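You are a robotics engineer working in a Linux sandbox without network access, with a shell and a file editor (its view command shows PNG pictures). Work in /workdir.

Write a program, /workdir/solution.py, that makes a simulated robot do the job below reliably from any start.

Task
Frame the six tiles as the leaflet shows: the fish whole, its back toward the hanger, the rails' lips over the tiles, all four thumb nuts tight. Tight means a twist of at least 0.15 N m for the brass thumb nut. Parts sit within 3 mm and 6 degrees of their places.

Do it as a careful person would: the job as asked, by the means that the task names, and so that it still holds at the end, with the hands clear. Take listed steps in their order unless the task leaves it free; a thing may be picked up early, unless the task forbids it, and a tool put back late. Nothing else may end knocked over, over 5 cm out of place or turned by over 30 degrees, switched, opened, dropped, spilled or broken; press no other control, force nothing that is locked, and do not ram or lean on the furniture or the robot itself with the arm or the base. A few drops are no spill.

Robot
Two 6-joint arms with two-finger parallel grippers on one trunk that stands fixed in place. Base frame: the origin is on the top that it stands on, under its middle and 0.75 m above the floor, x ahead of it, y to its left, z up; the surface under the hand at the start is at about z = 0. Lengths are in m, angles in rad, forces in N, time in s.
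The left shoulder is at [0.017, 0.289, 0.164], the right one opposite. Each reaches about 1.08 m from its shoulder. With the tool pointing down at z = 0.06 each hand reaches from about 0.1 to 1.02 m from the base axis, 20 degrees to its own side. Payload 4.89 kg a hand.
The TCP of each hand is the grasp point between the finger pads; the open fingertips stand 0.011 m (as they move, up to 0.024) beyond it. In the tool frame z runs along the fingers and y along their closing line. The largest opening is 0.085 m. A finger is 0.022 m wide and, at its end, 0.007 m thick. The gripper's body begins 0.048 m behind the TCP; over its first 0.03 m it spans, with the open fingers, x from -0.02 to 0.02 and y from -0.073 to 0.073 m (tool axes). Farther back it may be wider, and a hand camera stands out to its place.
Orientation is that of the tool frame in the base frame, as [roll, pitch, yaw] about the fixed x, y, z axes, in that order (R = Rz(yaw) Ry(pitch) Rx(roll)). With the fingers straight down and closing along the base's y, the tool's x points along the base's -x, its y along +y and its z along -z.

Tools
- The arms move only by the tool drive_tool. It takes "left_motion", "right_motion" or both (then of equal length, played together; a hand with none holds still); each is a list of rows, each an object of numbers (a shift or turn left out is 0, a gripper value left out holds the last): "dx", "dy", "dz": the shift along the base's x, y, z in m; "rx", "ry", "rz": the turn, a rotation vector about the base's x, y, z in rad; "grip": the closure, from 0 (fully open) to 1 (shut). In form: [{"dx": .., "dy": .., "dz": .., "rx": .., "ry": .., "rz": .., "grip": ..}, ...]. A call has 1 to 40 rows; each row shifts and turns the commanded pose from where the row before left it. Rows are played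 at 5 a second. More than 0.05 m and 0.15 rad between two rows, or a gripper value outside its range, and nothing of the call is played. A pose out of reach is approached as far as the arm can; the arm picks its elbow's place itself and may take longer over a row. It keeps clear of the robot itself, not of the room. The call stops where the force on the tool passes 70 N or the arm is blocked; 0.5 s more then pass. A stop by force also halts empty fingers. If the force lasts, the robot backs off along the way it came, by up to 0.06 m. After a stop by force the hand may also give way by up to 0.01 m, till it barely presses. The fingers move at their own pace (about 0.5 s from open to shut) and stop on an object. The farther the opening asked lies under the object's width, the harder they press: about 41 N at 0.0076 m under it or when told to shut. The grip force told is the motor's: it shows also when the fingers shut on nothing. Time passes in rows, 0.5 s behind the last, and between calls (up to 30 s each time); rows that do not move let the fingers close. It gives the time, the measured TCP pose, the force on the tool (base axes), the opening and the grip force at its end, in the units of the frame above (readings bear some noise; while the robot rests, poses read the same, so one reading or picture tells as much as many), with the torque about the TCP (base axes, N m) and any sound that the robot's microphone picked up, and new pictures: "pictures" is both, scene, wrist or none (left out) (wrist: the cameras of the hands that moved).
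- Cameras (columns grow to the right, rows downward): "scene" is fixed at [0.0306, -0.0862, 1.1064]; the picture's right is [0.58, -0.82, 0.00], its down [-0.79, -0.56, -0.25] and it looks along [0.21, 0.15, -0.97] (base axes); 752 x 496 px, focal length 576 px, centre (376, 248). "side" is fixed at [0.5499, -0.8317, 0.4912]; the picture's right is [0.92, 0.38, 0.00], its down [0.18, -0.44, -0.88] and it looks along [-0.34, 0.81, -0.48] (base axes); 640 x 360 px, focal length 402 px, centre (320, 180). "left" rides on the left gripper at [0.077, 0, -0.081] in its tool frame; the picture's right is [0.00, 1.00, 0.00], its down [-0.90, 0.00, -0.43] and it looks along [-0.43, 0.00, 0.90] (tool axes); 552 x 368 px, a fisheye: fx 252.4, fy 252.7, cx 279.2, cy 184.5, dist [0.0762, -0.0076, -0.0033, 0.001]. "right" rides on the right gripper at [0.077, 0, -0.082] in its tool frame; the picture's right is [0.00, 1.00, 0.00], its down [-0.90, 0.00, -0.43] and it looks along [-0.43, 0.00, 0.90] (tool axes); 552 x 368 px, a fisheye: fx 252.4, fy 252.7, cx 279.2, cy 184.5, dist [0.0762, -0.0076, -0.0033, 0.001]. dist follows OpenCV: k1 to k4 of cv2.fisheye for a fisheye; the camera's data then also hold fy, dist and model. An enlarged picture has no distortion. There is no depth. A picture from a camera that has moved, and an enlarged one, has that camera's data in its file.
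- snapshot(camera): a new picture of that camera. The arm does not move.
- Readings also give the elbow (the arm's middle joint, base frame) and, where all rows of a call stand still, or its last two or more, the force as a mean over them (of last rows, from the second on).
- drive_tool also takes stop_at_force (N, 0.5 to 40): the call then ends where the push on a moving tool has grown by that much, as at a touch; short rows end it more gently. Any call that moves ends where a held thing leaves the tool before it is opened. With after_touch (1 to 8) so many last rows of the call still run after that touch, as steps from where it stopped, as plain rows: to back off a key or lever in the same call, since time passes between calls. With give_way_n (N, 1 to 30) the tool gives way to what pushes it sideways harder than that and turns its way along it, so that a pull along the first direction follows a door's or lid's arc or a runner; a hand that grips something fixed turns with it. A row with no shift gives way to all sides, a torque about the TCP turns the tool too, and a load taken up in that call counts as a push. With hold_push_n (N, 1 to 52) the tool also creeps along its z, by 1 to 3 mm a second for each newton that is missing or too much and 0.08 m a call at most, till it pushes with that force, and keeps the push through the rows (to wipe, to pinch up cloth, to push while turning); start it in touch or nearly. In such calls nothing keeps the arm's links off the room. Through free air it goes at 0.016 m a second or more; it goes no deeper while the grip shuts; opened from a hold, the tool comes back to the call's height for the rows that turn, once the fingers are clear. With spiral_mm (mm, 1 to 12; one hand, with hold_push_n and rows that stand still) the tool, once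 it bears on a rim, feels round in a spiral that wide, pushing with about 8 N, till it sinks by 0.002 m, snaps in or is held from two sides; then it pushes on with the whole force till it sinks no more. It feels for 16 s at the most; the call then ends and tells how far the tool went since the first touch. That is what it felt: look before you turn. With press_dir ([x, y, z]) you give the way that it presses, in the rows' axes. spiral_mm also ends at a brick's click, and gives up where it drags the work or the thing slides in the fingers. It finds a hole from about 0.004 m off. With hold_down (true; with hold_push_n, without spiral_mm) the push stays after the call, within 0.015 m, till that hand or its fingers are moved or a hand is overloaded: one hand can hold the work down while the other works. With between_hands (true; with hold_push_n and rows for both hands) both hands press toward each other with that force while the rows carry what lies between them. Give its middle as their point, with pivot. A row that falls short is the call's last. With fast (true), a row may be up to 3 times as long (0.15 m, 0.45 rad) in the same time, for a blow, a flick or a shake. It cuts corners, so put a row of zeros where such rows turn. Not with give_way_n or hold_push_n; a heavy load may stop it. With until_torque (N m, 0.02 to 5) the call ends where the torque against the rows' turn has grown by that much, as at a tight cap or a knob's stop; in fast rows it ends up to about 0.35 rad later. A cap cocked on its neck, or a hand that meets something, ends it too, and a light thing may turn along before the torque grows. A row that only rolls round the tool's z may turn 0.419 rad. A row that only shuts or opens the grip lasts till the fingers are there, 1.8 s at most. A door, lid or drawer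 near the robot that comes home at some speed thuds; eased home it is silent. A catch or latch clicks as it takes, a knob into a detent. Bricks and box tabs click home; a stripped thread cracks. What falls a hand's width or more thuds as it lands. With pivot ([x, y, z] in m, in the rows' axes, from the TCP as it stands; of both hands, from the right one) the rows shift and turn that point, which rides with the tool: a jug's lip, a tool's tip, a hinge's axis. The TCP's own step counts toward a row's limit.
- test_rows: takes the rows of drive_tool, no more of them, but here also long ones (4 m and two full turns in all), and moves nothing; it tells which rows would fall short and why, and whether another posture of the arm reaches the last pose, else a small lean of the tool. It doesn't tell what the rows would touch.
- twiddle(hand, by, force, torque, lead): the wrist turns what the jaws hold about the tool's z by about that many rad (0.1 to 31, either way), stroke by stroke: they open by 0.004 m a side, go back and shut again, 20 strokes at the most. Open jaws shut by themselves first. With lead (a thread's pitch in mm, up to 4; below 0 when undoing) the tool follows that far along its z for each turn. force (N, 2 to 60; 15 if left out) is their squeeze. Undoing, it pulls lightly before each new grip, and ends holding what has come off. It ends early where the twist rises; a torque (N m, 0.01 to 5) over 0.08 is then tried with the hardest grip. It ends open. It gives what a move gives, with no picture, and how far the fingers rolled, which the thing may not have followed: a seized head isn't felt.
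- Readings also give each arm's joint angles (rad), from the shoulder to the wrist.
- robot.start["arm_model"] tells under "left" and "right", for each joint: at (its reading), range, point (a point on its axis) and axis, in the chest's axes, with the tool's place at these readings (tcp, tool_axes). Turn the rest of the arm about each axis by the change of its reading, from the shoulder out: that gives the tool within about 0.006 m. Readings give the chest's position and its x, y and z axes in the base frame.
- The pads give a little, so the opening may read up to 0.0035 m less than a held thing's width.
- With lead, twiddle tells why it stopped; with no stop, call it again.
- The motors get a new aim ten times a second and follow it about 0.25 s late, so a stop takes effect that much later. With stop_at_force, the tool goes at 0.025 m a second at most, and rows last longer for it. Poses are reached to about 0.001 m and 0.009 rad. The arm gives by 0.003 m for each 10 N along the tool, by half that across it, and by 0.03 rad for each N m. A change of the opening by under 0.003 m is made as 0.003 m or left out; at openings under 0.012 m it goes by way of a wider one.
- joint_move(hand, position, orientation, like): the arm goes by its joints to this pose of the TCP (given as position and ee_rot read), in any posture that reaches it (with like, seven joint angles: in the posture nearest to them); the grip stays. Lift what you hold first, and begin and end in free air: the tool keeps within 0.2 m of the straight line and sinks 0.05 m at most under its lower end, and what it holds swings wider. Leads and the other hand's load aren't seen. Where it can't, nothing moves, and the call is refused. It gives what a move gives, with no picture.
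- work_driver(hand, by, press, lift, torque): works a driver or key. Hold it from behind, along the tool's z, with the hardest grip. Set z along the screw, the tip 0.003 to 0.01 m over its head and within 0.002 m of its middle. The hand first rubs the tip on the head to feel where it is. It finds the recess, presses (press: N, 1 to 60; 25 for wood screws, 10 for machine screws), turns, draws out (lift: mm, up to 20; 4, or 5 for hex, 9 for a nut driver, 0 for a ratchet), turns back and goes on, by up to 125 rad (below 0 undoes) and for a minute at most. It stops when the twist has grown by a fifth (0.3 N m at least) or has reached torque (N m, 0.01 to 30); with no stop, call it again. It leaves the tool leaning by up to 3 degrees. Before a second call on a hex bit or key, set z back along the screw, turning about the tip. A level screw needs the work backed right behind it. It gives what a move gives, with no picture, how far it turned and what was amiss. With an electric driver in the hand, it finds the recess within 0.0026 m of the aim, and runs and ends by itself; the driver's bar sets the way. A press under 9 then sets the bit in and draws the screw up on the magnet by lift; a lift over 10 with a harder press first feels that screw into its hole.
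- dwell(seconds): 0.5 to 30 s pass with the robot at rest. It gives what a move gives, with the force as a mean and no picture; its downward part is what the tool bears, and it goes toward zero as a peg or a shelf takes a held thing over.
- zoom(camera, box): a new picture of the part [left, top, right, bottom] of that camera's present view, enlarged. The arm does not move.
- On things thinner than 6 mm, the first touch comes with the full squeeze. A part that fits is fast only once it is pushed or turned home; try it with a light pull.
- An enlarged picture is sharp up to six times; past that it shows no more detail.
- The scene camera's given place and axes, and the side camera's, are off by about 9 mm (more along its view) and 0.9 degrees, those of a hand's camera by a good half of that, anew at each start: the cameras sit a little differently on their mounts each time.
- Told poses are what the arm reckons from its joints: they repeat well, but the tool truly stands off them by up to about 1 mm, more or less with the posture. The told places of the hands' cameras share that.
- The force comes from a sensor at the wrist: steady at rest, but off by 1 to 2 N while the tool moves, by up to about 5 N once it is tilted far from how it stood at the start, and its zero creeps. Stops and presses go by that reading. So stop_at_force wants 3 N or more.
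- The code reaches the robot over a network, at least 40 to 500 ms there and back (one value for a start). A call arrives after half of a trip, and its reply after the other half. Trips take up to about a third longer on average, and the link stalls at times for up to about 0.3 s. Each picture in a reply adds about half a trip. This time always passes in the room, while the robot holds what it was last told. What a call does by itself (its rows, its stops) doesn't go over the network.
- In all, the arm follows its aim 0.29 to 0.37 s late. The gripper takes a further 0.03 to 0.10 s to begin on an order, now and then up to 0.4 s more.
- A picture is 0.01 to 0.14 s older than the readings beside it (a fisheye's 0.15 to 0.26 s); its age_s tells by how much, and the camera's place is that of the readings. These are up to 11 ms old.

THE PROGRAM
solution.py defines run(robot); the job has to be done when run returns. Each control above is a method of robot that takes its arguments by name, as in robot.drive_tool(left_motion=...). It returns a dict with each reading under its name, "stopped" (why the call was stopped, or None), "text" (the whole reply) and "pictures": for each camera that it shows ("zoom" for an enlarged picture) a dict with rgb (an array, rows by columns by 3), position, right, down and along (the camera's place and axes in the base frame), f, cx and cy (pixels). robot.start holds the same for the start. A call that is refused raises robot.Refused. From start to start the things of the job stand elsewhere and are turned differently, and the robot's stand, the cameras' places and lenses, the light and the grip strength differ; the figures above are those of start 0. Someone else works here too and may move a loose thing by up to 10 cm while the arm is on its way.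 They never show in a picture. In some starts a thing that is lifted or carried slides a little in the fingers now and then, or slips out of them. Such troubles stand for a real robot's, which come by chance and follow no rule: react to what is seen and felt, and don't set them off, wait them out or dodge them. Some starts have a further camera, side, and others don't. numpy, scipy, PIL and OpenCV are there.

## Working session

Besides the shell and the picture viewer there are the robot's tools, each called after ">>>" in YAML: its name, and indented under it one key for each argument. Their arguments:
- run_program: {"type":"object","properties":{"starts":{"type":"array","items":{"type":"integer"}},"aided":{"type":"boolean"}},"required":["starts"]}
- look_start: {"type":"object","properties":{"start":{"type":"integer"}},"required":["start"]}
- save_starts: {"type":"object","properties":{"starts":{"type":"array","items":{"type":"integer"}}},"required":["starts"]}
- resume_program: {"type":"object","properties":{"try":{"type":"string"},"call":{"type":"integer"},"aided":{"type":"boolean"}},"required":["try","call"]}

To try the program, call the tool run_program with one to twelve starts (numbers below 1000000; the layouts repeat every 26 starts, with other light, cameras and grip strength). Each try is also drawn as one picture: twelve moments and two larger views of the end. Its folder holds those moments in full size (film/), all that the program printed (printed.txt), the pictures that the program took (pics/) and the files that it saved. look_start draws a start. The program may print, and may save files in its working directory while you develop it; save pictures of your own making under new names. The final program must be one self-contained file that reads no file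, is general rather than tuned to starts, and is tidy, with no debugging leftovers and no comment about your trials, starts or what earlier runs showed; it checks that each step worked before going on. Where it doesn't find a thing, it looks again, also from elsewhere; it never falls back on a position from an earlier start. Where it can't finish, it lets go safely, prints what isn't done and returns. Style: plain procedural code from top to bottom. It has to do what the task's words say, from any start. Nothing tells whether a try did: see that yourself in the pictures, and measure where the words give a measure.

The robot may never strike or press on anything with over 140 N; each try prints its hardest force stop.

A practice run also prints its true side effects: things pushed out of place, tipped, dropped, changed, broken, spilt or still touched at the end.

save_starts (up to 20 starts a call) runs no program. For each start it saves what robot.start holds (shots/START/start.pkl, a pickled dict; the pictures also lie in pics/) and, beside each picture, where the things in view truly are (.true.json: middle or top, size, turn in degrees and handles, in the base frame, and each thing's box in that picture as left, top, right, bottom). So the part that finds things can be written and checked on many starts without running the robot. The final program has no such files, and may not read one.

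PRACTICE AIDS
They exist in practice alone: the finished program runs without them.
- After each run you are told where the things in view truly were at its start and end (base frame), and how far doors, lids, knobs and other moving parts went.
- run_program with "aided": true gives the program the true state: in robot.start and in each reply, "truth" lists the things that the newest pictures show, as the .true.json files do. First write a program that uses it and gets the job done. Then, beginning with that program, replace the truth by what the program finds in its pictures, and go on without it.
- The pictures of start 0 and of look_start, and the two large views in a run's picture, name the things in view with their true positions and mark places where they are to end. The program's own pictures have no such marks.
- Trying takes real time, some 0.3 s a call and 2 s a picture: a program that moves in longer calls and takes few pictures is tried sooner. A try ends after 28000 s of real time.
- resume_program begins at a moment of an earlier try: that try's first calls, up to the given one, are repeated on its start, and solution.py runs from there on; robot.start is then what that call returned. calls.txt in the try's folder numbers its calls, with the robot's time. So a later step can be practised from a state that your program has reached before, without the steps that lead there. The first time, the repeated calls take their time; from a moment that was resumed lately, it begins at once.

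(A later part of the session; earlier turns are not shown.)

```bash
cd /workdir; ls; wc -l src/* dev/*; cat dev/build.sh; cat src/00_head.py src/10_geometry.py src/20_shapes.py
```

```text
__pycache__
dev
pics
runs
shots
solution.py
src
start0
tmp
   87 src/00_head.py
   40 src/10_geometry.py
   68 src/20_shapes.py
  209 src/30_fit.py
  200 src/35_find.py
  147 src/40_motion.py
  243 src/50_plan.py
  113 src/55_calibrate.py
   82 src/60_survey.py
  145 src/70_choose.py
  284 src/80_handle.py
   64 src/90_job.py
   35 dev/base.py
    8 dev/build.sh
   44 dev/collect.py
   17 dev/data.py
   39 dev/dims.py
   31 dev/feas.py
   26 dev/head.py
    8 dev/log.py
   32 dev/rec.py
   10 dev/tile.py
   10 dev/truth.py
 1942 total
#!/bin/bash
# usage: build.sh [extra files...]
cd /workdir; (for f in src/*.py "$@"; do cat $f; echo; done) | python3 -c "
import sys,re
t=sys.stdin.read()
t=re.sub(r'\n+(# -{20,})',r'\n\n\n\1',t).rstrip()+'\n'
open('solution.py','w').write(t)"
python3 -m py_compile solution.py
"""Frames six picture tiles on their backboard: tiles, short rails, long rails, then the thumb nuts."""

from functools import cache
from itertools import islice, product

import cv2
import numpy as np
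from numpy.linalg import inv
from scipy import fft
from scipy.ndimage import gaussian_filter1d
from scipy.optimize import least_squares
from scipy.spatial.distance import cdist
from scipy.spatial.transform import Rotation

MM = 0.001
HANDS = ("left", "right")
STUDS = [(x * 87.1 * MM, y * 61.6 * MM) for x, y in ((1, 1), (-1, -1), (1, -1), (-1, 1))]
BOARD_TOP = 14 * MM
FRAME_TOP = 29 * MM
PIXEL_CENTRE = 0.5
FISHEYE_RIM = 1.1
EDGE_NOISE = 0.5
REACHES = (1.5, 1.0, 0.6, 0.4)
WIDE_REACHES = (4.0, 2.5) + REACHES
SCENE_ERROR = 0.03
DRAWN_BACK = 0.38
FULL_GAP = 85.2 * MM
AIM_STEP = np.array([MM, MM, MM, np.radians(0.5), np.radians(0.5)])
SPOT_SCALE = np.array([1, 1, 1, 0.2, 0.2])
TOOL_TO_HAND = np.diag([-1.0, 1.0, -1.0])

ARM_BASE = {"left": np.array([0.06, 0.42]), "right": np.array([0.06, -0.42])}
INWARD = {"left": -1, "right": 1}
HAND_LENGTH = 0.242
WRIST_ASIDE = 0.134
WRIST_RANGE = 2.9
POLE = np.array([(0, 0, z, 0.053) for z in (0.0, 0.02, 0.04)] + [(0, 0, 0.075, 0.037)]
                + [(x, y, 0.0975, 0.015) for x in np.arange(-0.056, 0.065, 0.015) for y in (-0.015, 0, 0.015)]
                + [(0.015 - 0.24 * z, 0, z, 0.025) for z in np.arange(0.11, 0.8, 0.025)])
LEAFLET = (0.42, 0.145, 0.265)
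WALL_BEHIND_LEAFLET = 0.19
OUTSKIRTS = [np.sort(np.array([(x, side * y, -1), (2, side * 2, z)]), axis=0)
             for x, y, z in ((0.5, 0.42, 0.08), (-0.2, 0.59, 0.1), (0.2, 0.6, 0.28)) for side in (-1, 1)]
TRAVEL_HEIGHTS = (0.085, 0.105, 0.125, 0.15)
PARKING_HEIGHT = 0.33
TILE_PITCH = 51 * MM
TILE_PLACES = {"pink": (0, 1), "blue": (-1, 1), "yellow": (1, 1), "purple": (0, -1), "green": (-1, -1), "orange": (1, -1)}

# For each kind: the grip's offset across the part, the width gripped, the fingertips' height and the hand's turns.
GRIPS = {"tile": (0, 48 * MM, 4.5 * MM, 4), "short rail": (2.1 * MM, 25.8 * MM, 10 * MM, 2),
         "long rail": (2.1 * MM, 25.8 * MM, 10 * MM, 2), "nut": (0, 24 * MM, 5 * MM, 18)}
HOVER = {"tile": 13 * MM, "short rail": 30 * MM, "long rail": 26 * MM, "nut": 23 * MM}
DITHERS = np.array([(0, 0), (1, 0), (-1, 0), (0, 1), (0, -1)]) * MM
SHUT_FINGERS = np.array([11, 9.8]) * MM
THREAD_PITCH = 1 * MM
LONGEST_RUN = 50
TORQUES = (0.25, 0.25, 0.25, 0.22, 0.22, 0.19, 0.19)
BOARD_SPREADS = [2 * MM, 2 * MM, MM, 0.003, 0.003, 0.02]
STAND_OFF = 9 * MM
GRIP_PLAY = 10 * MM
LEANS = np.radians([0, 15, -15, 28, -28, 40, -40])
STROKES = np.radians([140, 100, 70, 45])

# The leaflet's picture, in mm from its middle with the tiles pushed together, and its colours.
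FISH_BACK = [(-62.7, 0), (-60, 5), (-56, 9.2), (-50, 13.5), (-43, 17), (-34, 20.2), (-24, 22.8), (-11, 23), (-2, 21.2),
             (15.2, 15.5), (32, 6.5), (41, 0)]
FISH_FINS = [[(-11.5, 23), (15.3, 39.2), (15.3, 10)], [(-7.3, -23), (10.7, -38.3), (12, -10)],
             [(35.5, 0), (64.5, 29.2), (57.3, 0), (64.5, -29.2)]]
FISH_SPOTS = [(-17.1, 11.8), (-3.2, 6.5), (10.8, 7.5), (27.5, 2.6), (-18.5, -5.7), (-6.1, -12.9), (7.6, -5.7), (20, -4.5)]
FISH_EYE = (-46, 6.3)
PAINTS = {"blue": (62, 108, 165), "pink": (212, 130, 152), "yellow": (205, 175, 52), "green": (78, 135, 66),
          "purple": (128, 90, 165), "orange": (212, 115, 46), "white": (220, 216, 198), "line": (55, 54, 50),
          "spot": (165, 110, 82)}
BENCH = np.array([(-0.07, -0.58), (0.62, 0.58)])
GRAIN = 2 * MM
STEEPEST_SLANT = np.radians(52)

# For each kind: how well its outline has to match, and how like it the thing has to look.
CERTAINTY = {"tile": (0.55, 0.7), "long rail": (0.62, 0.4), "short rail": (0.62, 0.4), "nut": (0.7, 0.65)}
KIT = {"tile": 6, "long rail": 2, "short rail": 2, "nut": 4}

# Where the left hand stands to look over its half of the bench, as x, y and yaw; the right hand mirrors it.
LOOKOUTS = [(0.37, 0.11, 0), (0.38, 0.36, 0), (0.3, 0.38, np.pi), (0.13, 0.2, np.pi / 2), (0.19, 0.08, np.pi),
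            (0.24, 0.24, 0), (0.45, 0.33, np.pi / 2), (0.22, 0.46, np.pi), (0.1, 0.14, -np.pi / 2)]
LOOKOUT_HEIGHT = 0.22

cell = {}

# ---------------------------------------------------------------- poses

def pose_at(x=0.0, y=0.0, z=0.0, yaw=0.0):
    c, s = np.cos(yaw), np.sin(yaw)
    return np.array([[c, -s, 0, x], [s, c, 0, y], [0, 0, 1, z], [0, 0, 0, 1.0]])


def small_move(step):
    """The pose for a shift (three numbers) and a rotation vector (three more)."""
    pose = np.eye(4)
    pose[:3, :3] = cv2.Rodrigues(np.array(step[3:6], float))[0]
    pose[:3, 3] = step[:3]
    return pose


def moved(pose, points):
    return np.asarray(points, float) @ pose[:3, :3].T + pose[:3, 3]


def yaw_of(pose):
    return float(np.arctan2(pose[1, 0], pose[0, 0]))


def wrapped(angle):
    return (angle + np.pi) % (2 * np.pi) - np.pi


def levelled(pose, z):
    return pose_at(pose[0, 3], pose[1, 3], z, yaw_of(pose))


def apart(a, b):
    return float(np.linalg.norm(a[:2, 3] - b[:2, 3]))


def from_box(points, box):
    """How far points lie outside a box, given by its low and high corner; below 0 inside it."""
    beyond = np.maximum(box[0] - points, points - box[1])
    return np.linalg.norm(np.maximum(beyond, 0), axis=-1) + np.minimum(beyond.max(axis=-1), 0)

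# ---------------------------------------------------------------- shapes
# A shape has its origin under its middle. Lines, ribs and rings are its edges, boxes and posts hide what lies
# behind them, and its bulk is what the fingers keep off.

def shape_of(outline, boxes=(), posts=(), rings=(), lines=(), ribs=(), bulk=None):
    """A shape from measures in mm. The edges of its boxes count among its lines."""
    lines = [np.array(line, float) for line in lines]
    for low, high in boxes:
        corners = [np.where(pick, high, low) for pick in np.ndindex(2, 2, 2)]
        lines += [np.array([corners[i], corners[i | bit]]) for i in range(8) for bit in (1, 2, 4) if not i & bit]
    return {"outline": np.array(outline) * MM, "boxes": [np.array(box) * MM for box in boxes],
            "posts": [np.array(post) * MM for post in posts], "lines": [line * MM for line in lines],
            "rings": [(*np.array(ring[:4]) * MM, ring[4]) for ring in rings],
            "ribs": [np.array(rib) * MM for rib in ribs], "bulk": np.array(bulk or [outline]) * MM}


def rail_shape(hole, lip, lap_bottom, lap_top):
    """A rail along x, its lip toward +y, with a half lap and a hole at either end."""
    end, body = hole + 10.8, hole - 11.4
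    return shape_of([(-end, -11, 0), (end, 15, 15)],
                    boxes=[[(-body, -10.8, 0), (body, 10.8, 15)], [(-lip, 10.8, 11), (lip, 15, 15)],
                           [(body, -10.8, lap_bottom), (end, 10.8, lap_top)],
                           [(-end, -10.8, lap_bottom), (-body, 10.8, lap_top)]],
                    rings=[(side * hole, 0, lap_top, 3.6, 24) for side in (-1, 1)])


def board_shape():
    corners = [(97.8, 72.4, 14), (-97.8, 72.4, 14), (-97.8, -72.4, 14), (97.8, -72.4, 14)]
    studs = [(x / MM, y / MM) for x, y in STUDS]
    return shape_of([(-98, -72.5, 0), (98, 72.5, 37)],
                    lines=[(corners[i - 1], corners[i]) for i in range(4)],
                    ribs=[[(-70, 0, 16.2), (70, 0, 16.2)]] + [[(x, -45, 16.2), (x, 45, 16.2)] for x in (-25.5, 25.5)],
                    posts=[(x, y, 2.85, 14, 35.5) for x, y in studs],
                    rings=[(x, y, 37.1, 1.9, 10) for x, y in studs],
                    bulk=[[(-98, -72.5, 0), (98, 72.5, 14)], [(-15, 72.5, 0), (15, 94.5, 10)]]
                    + [[(x - 3, y - 3, 0), (x + 3, y + 3, 37)] for x, y in studs])


def fingertip_drop(gap):
    """How far the fingertips stand under the TCP at this opening."""
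    return float(np.interp(gap / MM, [0, 24.5, 34.3, 48.5, 64.3, 85], [23.8, 23.6, 22.8, 21.1, 17.8, 11])) * MM


def gripper_shape(gap):
    """What of a gripper may hide things, in the hand's frame: z up, y along the closing line, the camera at -x."""
    half, tip = gap / MM / 2, -fingertip_drop(gap) / MM
    finger = [[(-11.7, half - 0.7, tip - 0.7), (11.7, half + 8.5, tip + 38)],
              [(-10, half, tip + 12), (10, half + 17, tip + 38)],
              [(-20, 7, tip + 36), (20, half + 45, 60)]]
    other = [[(low[0], -high[1], low[2]), (high[0], -low[1], high[2])] for low, high in finger]
    return shape_of([(-20, -73, tip), (20, 73, 140)], boxes=finger + other + [[(-30, -45, 46), (30, 45, 140)]])


def outline_corners(shape, pose, margin=0.0):
    low, high = shape["outline"] + [[-margin, -margin, 0], [margin, margin, 0]]
    return moved(pose, [np.where(pick, high, low) for pick in np.ndindex(2, 2, 2)])


SHAPES = {
    "board": board_shape(),
    "stud": shape_of([(-3, -3, 0), (3, 3, 8.1)], posts=[(0, 0, 2.85, 0.5, 6.5)], rings=[(0, 0, 8.1, 1.9, 20)]),
    "tile": shape_of([(-24, -24, 0), (24, 24, 10)], boxes=[[(-23.9, -23.9, 0), (23.9, 23.9, 10)]]),
    "short rail": rail_shape(61.6, 45.8, 0, 7.5),
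    "long rail": rail_shape(87.1, 75.1, 7.5, 15),
    "nut": shape_of([(-12, -12, 0), (12, 12, 14)], posts=[(0, 0, 11.9, 6, 13.5)],
                    rings=[(0, 0, 14, 3.28, 28), (0, 0, 14, 11.3, 44), (0, 0, 6, 11.9, 44)]),
}
```

```bash
cd /workdir; cat src/30_fit.py src/35_find.py
```

```text
# ---------------------------------------------------------------- pictures

def camera_pose(picture):
    pose = np.eye(4)
    axes = np.stack([picture["right"], picture["down"], picture["along"]], axis=1)
    pose[:3, :3] = Rotation.from_matrix(axes).as_matrix()
    pose[:3, 3] = picture["position"]
    return pose


def make_view(picture, correction, blockers=()):
    """A picture with its corrected camera pose and the (pose, shape) pairs that may hide things in it."""
    return {"rgb": picture["rgb"], "pose": camera_pose(picture) @ correction, "dist": picture.get("dist"),
            "f": np.array([picture["f"], picture.get("fy", picture["f"])]),
            "centre": np.array([picture["cx"], picture["cy"]]) - PIXEL_CENTRE, "blockers": list(blockers),
            "log": np.log(picture["rgb"].astype(np.float32) + 25.0)}


def pixels(view, points):
    """Where points, given in the camera's frame, show in the picture."""
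    flat, depth = points[..., :2], points[..., 2]
    if view["dist"] is None:
        return view["centre"] + view["f"] * flat / np.maximum(depth, 1e-3)[..., None]
    radius = np.maximum(np.linalg.norm(flat, axis=-1), 1e-9)
    angle = np.minimum(np.arctan2(radius, depth), 1.5)
    bent = angle * np.polyval([*view["dist"][::-1], 1.0], angle ** 2)
    return view["centre"] + view["f"] * flat * (bent / radius)[..., None]


def project(view, points):
    return pixels(view, moved(inv(view["pose"]), points))


def in_picture(view, uv, border=3):
    height, width = view["rgb"].shape[:2]
    inside = ((uv >= border) & (uv < [width - 1 - border, height - 1 - border])).all(axis=-1)
    if view["dist"] is not None:
        inside &= np.linalg.norm((uv - view["centre"]) / view["f"], axis=-1) < FISHEYE_RIM
    return inside


def sample(image, uv):
    uv = np.asarray(uv, np.float32)
    return cv2.remap(image, uv[..., 0], uv[..., 1], cv2.INTER_LINEAR, borderMode=cv2.BORDER_REPLICATE)


def hidden(points, eye, solids):
    """Which points the solids hide from the eye; all in the base frame."""
    result = np.zeros(len(points), bool)
    for pose, shape in solids:
        start = moved(inv(pose), points)
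        ray = moved(inv(pose), eye) - start
        ray[np.abs(ray) < 1e-9] = 1e-9
        length = np.linalg.norm(ray, axis=1)
        for low, high in shape["boxes"]:
            a, b = (low - start) / ray, (high - start) / ray
            enter, leave = np.minimum(a, b).max(axis=1), np.maximum(a, b).min(axis=1)
            result |= (np.minimum(leave, 1) - np.maximum(enter, 0)) * length > 0.3 * MM
        for x, y, radius, bottom, top in shape["posts"]:
            offset = start[:, :2] - (x, y)
            square = (ray[:, :2] ** 2).sum(axis=1)
            middle = -(offset * ray[:, :2]).sum(axis=1) / square
            half = np.sqrt(np.maximum(middle ** 2 - ((offset ** 2).sum(axis=1) - (0.97 * radius) ** 2) / square, 0))
            a, b = (bottom - start[:, 2]) / ray[:, 2], (top - start[:, 2]) / ray[:, 2]
            enter = np.maximum(np.maximum(middle - half, np.minimum(a, b)), 0)
            leave = np.minimum(np.minimum(middle + half, np.maximum(a, b)), 1)
            result |= (leave - enter) * length > 0.3 * MM
    return result


def seen(view, points, solids=()):
    return (in_picture(view, project(view, points))
            & ~hidden(points, view["pose"][:3, 3], view["blockers"] + list(solids)))


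# ---------------------------------------------------------------- fitting a shape's edges to pictures

def edge_samples(view, shape, pose):
    """Points on the shape's visible edges, the edges' directions and which of them are thin ribs."""
    eye = moved(inv(pose), view["pose"][:3, 3])
    lines = [(a, b, 3 * MM, False) for a, b in shape["lines"]] + [(a, b, 3 * MM, True) for a, b in shape["ribs"]]
    for x, y, radius, bottom, top in shape["posts"]:
        away = np.hypot(eye[0] - x, eye[1] - y)
        for side in (-1, 1) if away > 0.02 else ():
            angle = np.arctan2(eye[1] - y, eye[0] - x) + side * np.arccos(radius / away)
            foot = [x + radius * np.cos(angle), y + radius * np.sin(angle)]
            lines.append((np.array([*foot, bottom]), np.array([*foot, top]), 1.2 * MM, False))
    points, directions, ribs = [], [], []
    for a, b, spacing, rib in lines:
        length = np.linalg.norm(b - a)
        count = max(2, int(length / spacing))
        points.append(a + np.outer((np.arange(count) + 0.5) / count, b - a))
        directions.append(np.tile((b - a) / length, (count, 1)))
        ribs.append(np.full(count, rib))
    for x, y, z, radius, count in shape["rings"]:
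        angle = np.arange(count) * 2 * np.pi / count
        points.append(np.stack([x + radius * np.cos(angle), y + radius * np.sin(angle), z + 0 * angle], axis=1))
        directions.append(np.stack([-np.sin(angle), np.cos(angle), 0 * angle], axis=1))
        ribs.append(np.zeros(count, bool))
    points, directions, ribs = np.vstack(points), np.vstack(directions), np.concatenate(ribs)
    keep = seen(view, moved(pose, points), [(pose, shape)])
    return points[keep], directions[keep], ribs[keep]


def edge_profiles(view, to_camera, points, directions, ribs, reach):
    """The edge strength along each sample's normal, up to reach (m) to either side."""
    in_camera = moved(to_camera, points)
    uv = pixels(view, in_camera)
    along = pixels(view, moved(to_camera, points + 0.1 * MM * directions)) - uv
    along /= np.maximum(np.linalg.norm(along, axis=1, keepdims=True), 1e-9)
    normal = along[:, ::-1] * [-1, 1]
    scale = view["f"][0] / np.linalg.norm(in_camera, axis=1) * MM
    unit = max(1.0, 0.15 * np.median(scale))
    half = int(np.ceil(2 * reach / MM * np.median(scale) / unit)) + 10
    offsets = np.arange(-half, half + 1) * unit / 2
    spots = uv[:, None] + offsets[None, :, None] * normal[:, None]
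    colours = np.mean([sample(view["log"], spots + t * unit * along[:, None]) for t in (-2, -1, 0, 1, 2)], axis=0)
    strength = np.linalg.norm(gaussian_filter1d(colours, 1.6, axis=1, order=1), axis=2) * 2
    if ribs.any():
        width = max(2.0, 1.8 * np.median(scale) / unit)
        grey = colours[ribs, :, 2] - colours[ribs, :, 0]
        strength[ribs] = np.maximum(-gaussian_filter1d(grey, width, axis=1, order=2), 0) * width ** 2
    return {"uv": uv, "normal": normal, "scale": scale, "offsets": offsets, "strength": strength, "unit": unit}


def nearest_edges(profiles, reach):
    """For each sample the offset (pixels) of the best edge near it, and that edge's strength."""
    strength, offsets = profiles["strength"], profiles["offsets"]
    before, middle, after = strength[:, :-2], strength[:, 1:-1], strength[:, 2:]
    spread = np.maximum(reach / MM * profiles["scale"], 1.2)[:, None]
    peaks = np.where((middle >= before) & (middle > after), middle, 0)
    best = (np.sqrt(peaks) * np.exp(-(offsets[1:-1] / spread) ** 2)).argmax(axis=1)
    row = np.arange(len(best))
    bend = np.minimum(before[row, best] - 2 * middle[row, best] + after[row, best], -1e-9)
    shift = np.clip(0.5 * (before[row, best] - after[row, best]) / bend, -0.5, 0.5)
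    return offsets[best + 1] + shift * (offsets[1] - offsets[0]), peaks[row, best]


def fit_edges(views, shape, place, spreads, reaches=REACHES):
    """Finds the numbers x for which place(x, view), the shape's pose, lays its edges on those in the views.

    Spreads tell how far each number is expected to lie from zero. Gives x and the share of edges that were met:
    of those along the shape or those across it, whichever is less, and the stricter the smaller the last reach is.
    """
    spreads = np.asarray(spreads, float)
    x = np.zeros(len(spreads))
    share = 0.0
    for reach in reaches:
        slopes, misses, trusts, tolerances, ways = [], [], [], [], []
        for view in views:
            points, directions, ribs = edge_samples(view, shape, place(x, view))
            if len(points) < 8:
                continue
            from_base = inv(view["pose"])
            profiles = edge_profiles(view, from_base @ place(x, view), points, directions, ribs, 2 * reach * MM)
            offset, strength = nearest_edges(profiles, reach * MM)
            shifted = [pixels(view, moved(from_base @ place(x + step, view), points)) for step in 1e-5 * np.eye(len(x))]
            slope = ((np.array(shifted) - profiles["uv"]) * profiles["normal"]).sum(axis=2).T / 1e-5
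            slopes.append(slope / profiles["scale"][:, None])
            misses.append(offset / profiles["scale"])
            trusts.append(np.clip((strength - 0.012) / 0.03, 0, 1))
            tolerances.append(np.maximum(0.75 * reach, 0.8 / profiles["scale"]))
            ways.append(directions[:, :2] ** 2 + directions[:, 2:] ** 2)
        if not slopes:
            return x, 0.0
        slope, miss, trust, tolerance, way = (np.concatenate(a) for a in (slopes, misses, trusts, tolerances, ways))
        step = np.zeros(len(x))
        for _ in range(6):
            weight = trust / (1 + ((miss - slope @ step) / (0.4 * max(reach, 0.5))) ** 2) ** 2 / EDGE_NOISE ** 2
            normal = slope.T @ (slope * weight[:, None]) + np.diag(spreads ** -2)
            step = np.linalg.solve(normal, slope.T @ (weight * miss) - x / spreads ** 2)
        x = x + step
        met = (np.abs(miss - slope @ step) < tolerance) * np.minimum(2 * trust, 1)
        share = float(((met @ way + 8 * met.mean()) / (way.sum(axis=0) + 8)).min())
    return x, share


def search_edges(views, shape, pose, reach, turn):
    """The pose, up to reach (m) and turn (rad) from the given one, at which the shape's edges meet most contrast."""
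    size = max(np.abs(np.array(shape["outline"])).max(), 0.01)
    grid = reach / 7
    shifts = np.linspace(-reach, reach, 15)
    turns = np.linspace(-turn, turn, 2 * min(int(np.ceil(turn * size / grid)), 6) + 1)
    steps = np.stack(np.meshgrid(shifts, shifts, turns), axis=-1).reshape(-1, 3)
    score = np.zeros(len(steps))
    for view in views:
        points, directions, ribs = edge_samples(view, shape, pose)
        if len(points) < 8:
            continue
        to_camera = inv(view["pose"]) @ pose
        profiles = edge_profiles(view, to_camera, points, directions, ribs, 1.5 * reach + turn * size)
        spacing = profiles["unit"] / 2
        blur = max(0.4 * grid / MM * np.median(profiles["scale"]) / spacing, 0.5)
        strength = gaussian_filter1d(np.minimum(profiles["strength"], 0.1), blur, axis=1)
        shifted = [pixels(view, moved(to_camera @ pose_at(a, b, 0, c), points)) for a, b, c in 1e-5 * np.eye(3)]
        slope = ((np.array(shifted) - profiles["uv"]) * profiles["normal"]).sum(axis=2) / 1e-5
        index = np.rint((steps @ slope - profiles["offsets"][0]) / spacing).astype(int)
        score += strength[np.arange(len(points)), np.clip(index, 0, strength.shape[1] - 1)].sum(axis=1)
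    x, y, yaw = steps[np.argmax(score - 1e-3 * np.linalg.norm(steps, axis=1))]
    return pose @ pose_at(x, y, 0, yaw)


def fit_pose(views, shape, pose, spreads, reach=0.0, turn=0.0, reaches=REACHES):
    """Refines a pose in all six ways, after a search along the shape's own plane if reach is given."""
    if reach:
        pose = search_edges(views, shape, pose, reach, turn)
    x, share = fit_edges(views, shape, lambda x, view: pose @ small_move(x), spreads, reaches)
    return pose @ small_move(x), share

# ---------------------------------------------------------------- finding things in a picture

def lattice(low, high, step):
    """The middles of the cells that cover a rectangle, as rows along x."""
    xs, ys = (np.arange(a + step / 2, b, step) for a, b in zip(low, high))
    return np.stack(np.meshgrid(xs, ys), axis=-1)


def colours_at(view, pose, flat, z):
    """The log colours at these points of a pose's plane, and which of the points the view shows."""
    points = moved(pose, np.concatenate([flat, np.full((*flat.shape[:-1], 1), z)], axis=-1))
    shown = seen(view, points.reshape(-1, 3)).reshape(flat.shape[:-1])
    return sample(view["log"], project(view, points)), shown


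def from_above(view, area, z):
    """What the view shows of an area, redrawn from straight above: the cells' places, their colours, which are shown."""
    coarse = lattice(*area, 0.01)
    eye = view["pose"][:3, 3]
    steep = np.linalg.norm(coarse - eye[:2], axis=-1) < eye[2] * np.tan(STEEPEST_SLANT)
    coarse = coarse[colours_at(view, np.eye(4), coarse, z)[1] & steep]
    if len(coarse) < 4:
        return None
    flat = lattice(coarse.min(axis=0) - 0.01, coarse.max(axis=0) + 0.01, GRAIN)
    points = np.dstack([flat, np.full(flat.shape[:2], z)])
    quarters = [(x * GRAIN / 4, y * GRAIN / 4, 0) for x, y in product((-1, 1), repeat=2)]
    colours = np.mean([sample(view["log"], project(view, points + quarter)) for quarter in quarters], axis=0)
    return flat, colours, colours_at(view, np.eye(4), flat, z)[1]


def best_matches(flat, field, stencils, count, spacing):
    """The scores and poses at which the stencils, one for each turn, match the field best; none closer than spacing."""
    size = max(len(stencil) for stencil in stencils.values()) // 2
    room = [fft.next_fast_len(max(n + size, 2 * size + 1)) for n in field.shape]
    spectrum = fft.fft2(field.astype(np.complex64), room)
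    scores = [np.roll(fft.ifft2(spectrum * fft.fft2(stencil.astype(np.complex64), room).conj()).real, size, axis=(0, 1))
              [:len(flat), :flat.shape[1]] for stencil in stencils.values()]
    best, turns = np.max(scores, axis=0), np.array(list(stencils))[np.argmax(scores, axis=0)]
    matches = []
    for _ in range(count):
        peak = np.unravel_index(best.argmax(), best.shape)
        matches.append((float(best[peak]), pose_at(*flat[peak], 0, turns[peak])))
        best[np.linalg.norm(flat - flat[peak], axis=-1) < spacing] = -1
    return matches


def edge_field(colours, shown):
    """Each cell's edge direction as a complex number of twice its angle, near 1 in size where the edge is clear."""
    smooth = cv2.GaussianBlur(colours, (0, 0), 0.7)
    field = ((np.gradient(smooth, axis=1) + 1j * np.gradient(smooth, axis=0)) ** 2).sum(axis=2)
    return field * cv2.erode(shown.astype(np.uint8), np.ones((3, 3))) / (np.abs(field) + 0.03 ** 2)


@cache
def outline_stencils(kind):
    """The edge field that a kind's outline makes, for each of its turns."""
    low, high = SHAPES[kind]["outline"][:, :2] @ [1, 1j]
    half = (high - low) / 2
    if kind == "nut":
        normals = np.exp(2j * np.pi * np.arange(48) / 48)
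        points, turns = half.real * normals, [0.0]
    else:
        corners = [half, -half.conjugate(), -half, half.conjugate()]
        sides = [np.linspace(corners[i - 1], corners[i], int(abs(corners[i] - corners[i - 1]) / MM)) for i in range(4)]
        points = np.concatenate(sides)
        normals = np.concatenate([np.full(len(side), 1j ** i) for i, side in enumerate(sides)])
        turns = np.arange(0, np.pi / (2 if kind == "tile" else 1), 1.5 * GRAIN / abs(half))
    size = int(abs(half) / GRAIN) + 1
    stencils = {turn: np.zeros((2 * size + 1, 2 * size + 1), complex) for turn in turns}
    for turn, stencil in stencils.items():
        cells = np.rint(points * np.exp(1j * turn) / GRAIN) + size * (1 + 1j)
        np.add.at(stencil, (cells.imag.astype(int), cells.real.astype(int)), (normals * np.exp(1j * turn)) ** 2 / len(points))
    return stencils


def pattern_of(face):
    """A face without its grain and without the slow shading that glare leaves on it."""
    return cv2.GaussianBlur(face, (0, 0), 1.5) - cv2.GaussianBlur(face, (0, 0), 7)


@cache
def tile_faces():
    """Each tile's face at one cell a millimetre, cut from the leaflet's picture."""
    def dots(points):
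        return np.rint((np.array(points) + [72, 48]) * 8).astype(np.int32)

    picture = np.zeros((96 * 8, 144 * 8, 3), np.uint8)
    corners = {colour: (column * 48 + 48, row * 24 + 24) for colour, (column, row) in TILE_PLACES.items()}
    for colour, (x, y) in corners.items():
        picture[8 * y:8 * (y + 48), 8 * x:8 * (x + 48)] = PAINTS[colour]
    for outline in FISH_FINS + [FISH_BACK + [(x, -y) for x, y in FISH_BACK[::-1]]]:
        cv2.fillPoly(picture, [dots(outline)], PAINTS["white"])
        cv2.polylines(picture, [dots(outline)], True, PAINTS["line"], 7)
    for middle, radius, paint in [(spot, 24, "spot") for spot in FISH_SPOTS] + [(FISH_EYE, 31, "line")]:
        cv2.circle(picture, dots(middle).tolist(), radius, PAINTS[paint], -1)
    picture = np.log(cv2.resize(picture, (144, 96), interpolation=cv2.INTER_AREA).astype(np.float32) + 25)
    return {colour: pattern_of(picture[y + 2:y + 46, x + 2:x + 46]) for colour, (x, y) in corners.items()}


def correlation(a, b):
    a, b = a - a.mean(axis=0), b - b.mean(axis=0)
    return float((a * b).sum() / np.sqrt((a * a).sum() * (b * b).sum() + 1e-9))


def fit_flat(view, kind, pose, reach=3 * MM):
    """Refines the pose of a thing that lies flat."""
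    turn = 0.0 if kind == "nut" else reach / np.abs(SHAPES[kind]["outline"]).max()
    return fit_pose([view], SHAPES[kind], pose, [reach, reach, 0.7 * MM, 0.004, 0.004, max(turn, 1e-4)], reach, turn)


def stands_out(view, kind, pose, weights, strips):
    """How well a mix of the colours follows a part's silhouette, in each of these strips of its plane."""
    eye, matches = view["pose"][:3, 3], []
    for low, high in strips:
        flat = lattice(low, high, MM)
        colours, shown = colours_at(view, pose, flat, 7 * MM)
        points = moved(pose, np.c_[flat[shown], np.full(shown.sum(), 7 * MM)])
        points += (points - eye) * 7 * MM / (eye[2] - points[:, 2:])
        covered = hidden(points, eye, [(pose, SHAPES[kind])])
        matches.append(correlation(colours[shown] @ weights, 1.0 * covered) if shown.mean() > 0.5 else 0.0)
    return np.array(matches)


def read_tile(view, pose):
    face, shown = colours_at(view, pose, lattice([-22 * MM] * 2, [22 * MM] * 2, MM), 10 * MM)
    if shown.mean() < 0.6:
        return 0.0, None, pose
    face = pattern_of(face)
    match, colour, turn = max((correlation(face[shown], np.rot90(known, -turn)[shown]), colour, turn)
                              for colour, known in tile_faces().items() for turn in range(4))
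    return match, colour, pose @ pose_at(yaw=turn * np.pi / 2)


def read_rail(view, kind, pose):
    end = SHAPES[kind]["outline"][1, 0]
    strips = [np.sort(side * np.array(strip), axis=0) for side in (-1, 1)
              for strip in ([(end - 0.01, -0.007), (end + 0.01, 0.007)], [(-end, 0.003), (end, 0.022)])]
    body = fit_flat(view, kind, pose @ pose_at(0, -2 * MM), 5 * MM)[0]
    poses = [fit_flat(view, kind, body @ pose_at(yaw=turn), 5 * MM)[0] for turn in (0, np.pi)]
    matches = [stands_out(view, kind, pose, [-1, -1, -1], strips) for pose in poses]
    best = np.argmax([match[1::2].sum() for match in matches])
    return matches[best].min(), None, poses[best]


def read_nut(view, pose):
    circle = np.exp(2j * np.pi * np.arange(16) / 16) * [[1.2 * MM], [7 * MM]]
    hole, face = colours_at(view, pose, np.stack([circle.real, circle.imag], axis=-1), 14 * MM)[0].mean(axis=(1, 2))
    return stands_out(view, "nut", pose, [0, 1, -1], [([-0.022] * 2, [0.022] * 2)])[0] * (face - hole > 0.1), None, pose


def read_part(view, kind, pose):
    """Judges what lies at a matched outline: how like that kind it is, its colour, and its pose the right way round."""
    if "rail" in kind:
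        return read_rail(view, kind, pose)
    pose = fit_flat(view, kind, pose)[0]
    return read_tile(view, pose) if kind == "tile" else read_nut(view, pose)


def has_hanger(view, pose):
    """Whether there is brass where the hanger of a board at this pose would be, and none to either side of it."""
    patches = [colours_at(view, pose, lattice((x - 0.007, 0.078), (x + 0.007, 0.09), MM), 0.01) for x in (0, -0.035, 0.035)]
    brass = [np.median(colours @ [0, 1, -1]) for colours, _ in patches]
    return patches[0][1].mean() > 0.5 and brass[0] - np.median(brass[1:]) > 0.15 and brass[0] > max(brass[1:]) + 0.05


def same_way_round(pose):
    """A board's pose, turned by half a turn if that brings it nearer to the one last known."""
    return pose @ pose_at(yaw=np.pi * (abs(yaw_of(inv(cell["board"]) @ pose)) > np.pi / 2))


def find_board(view, area, certainty):
    """The board's pose, by its outline and its brass hanger, or None."""
    plan = from_above(view, area, BOARD_TOP)
    if plan is None:
        return None
    score, pose = best_matches(plan[0], edge_field(*plan[1:]), outline_stencils("board"), 1, 0)[0]
    if score < certainty:
        return None
    hung = [way for way in (pose, pose @ pose_at(yaw=np.pi)) if has_hanger(view, way)]
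    if len(hung) == 1:
        return hung[0]
    return None if cell["board"] is None else same_way_round(pose)


def find_leaflet(view):
    """The pose of the leaflet's foot, where a pale sheet rises from the wood, or None."""
    plan = from_above(view, BENCH + [(0.3, 0), (0.05, 0)], 0.0)
    if plan is None:
        return None
    flat, colours, shown = plan
    paleness = np.clip(colours @ [-1, 0, 1] - np.median((colours @ [-1, 0, 1])[shown]), 0, 0.25) * shown / 0.25
    cells, stencils = lattice([-0.261] * 2, [0.261] * 2, GRAIN), {}
    for turn in np.radians(np.arange(-114, -65, 2)):
        x, y = np.moveaxis(cells @ pose_at(yaw=turn)[:2, :2], -1, 0)
        sheet = (abs(x) < LEAFLET[0] / 2) & (y > 0) & (y < 0.03)
        around = (abs(x) < LEAFLET[0] / 2 + 0.04) & (abs(y) < 0.03) & ~sheet
        stencils[turn] = sheet / sheet.sum() - around / around.sum()
    score, pose = best_matches(flat, paleness, stencils, 1, 0)[0]
    return pose if score > 0.3 else None
```

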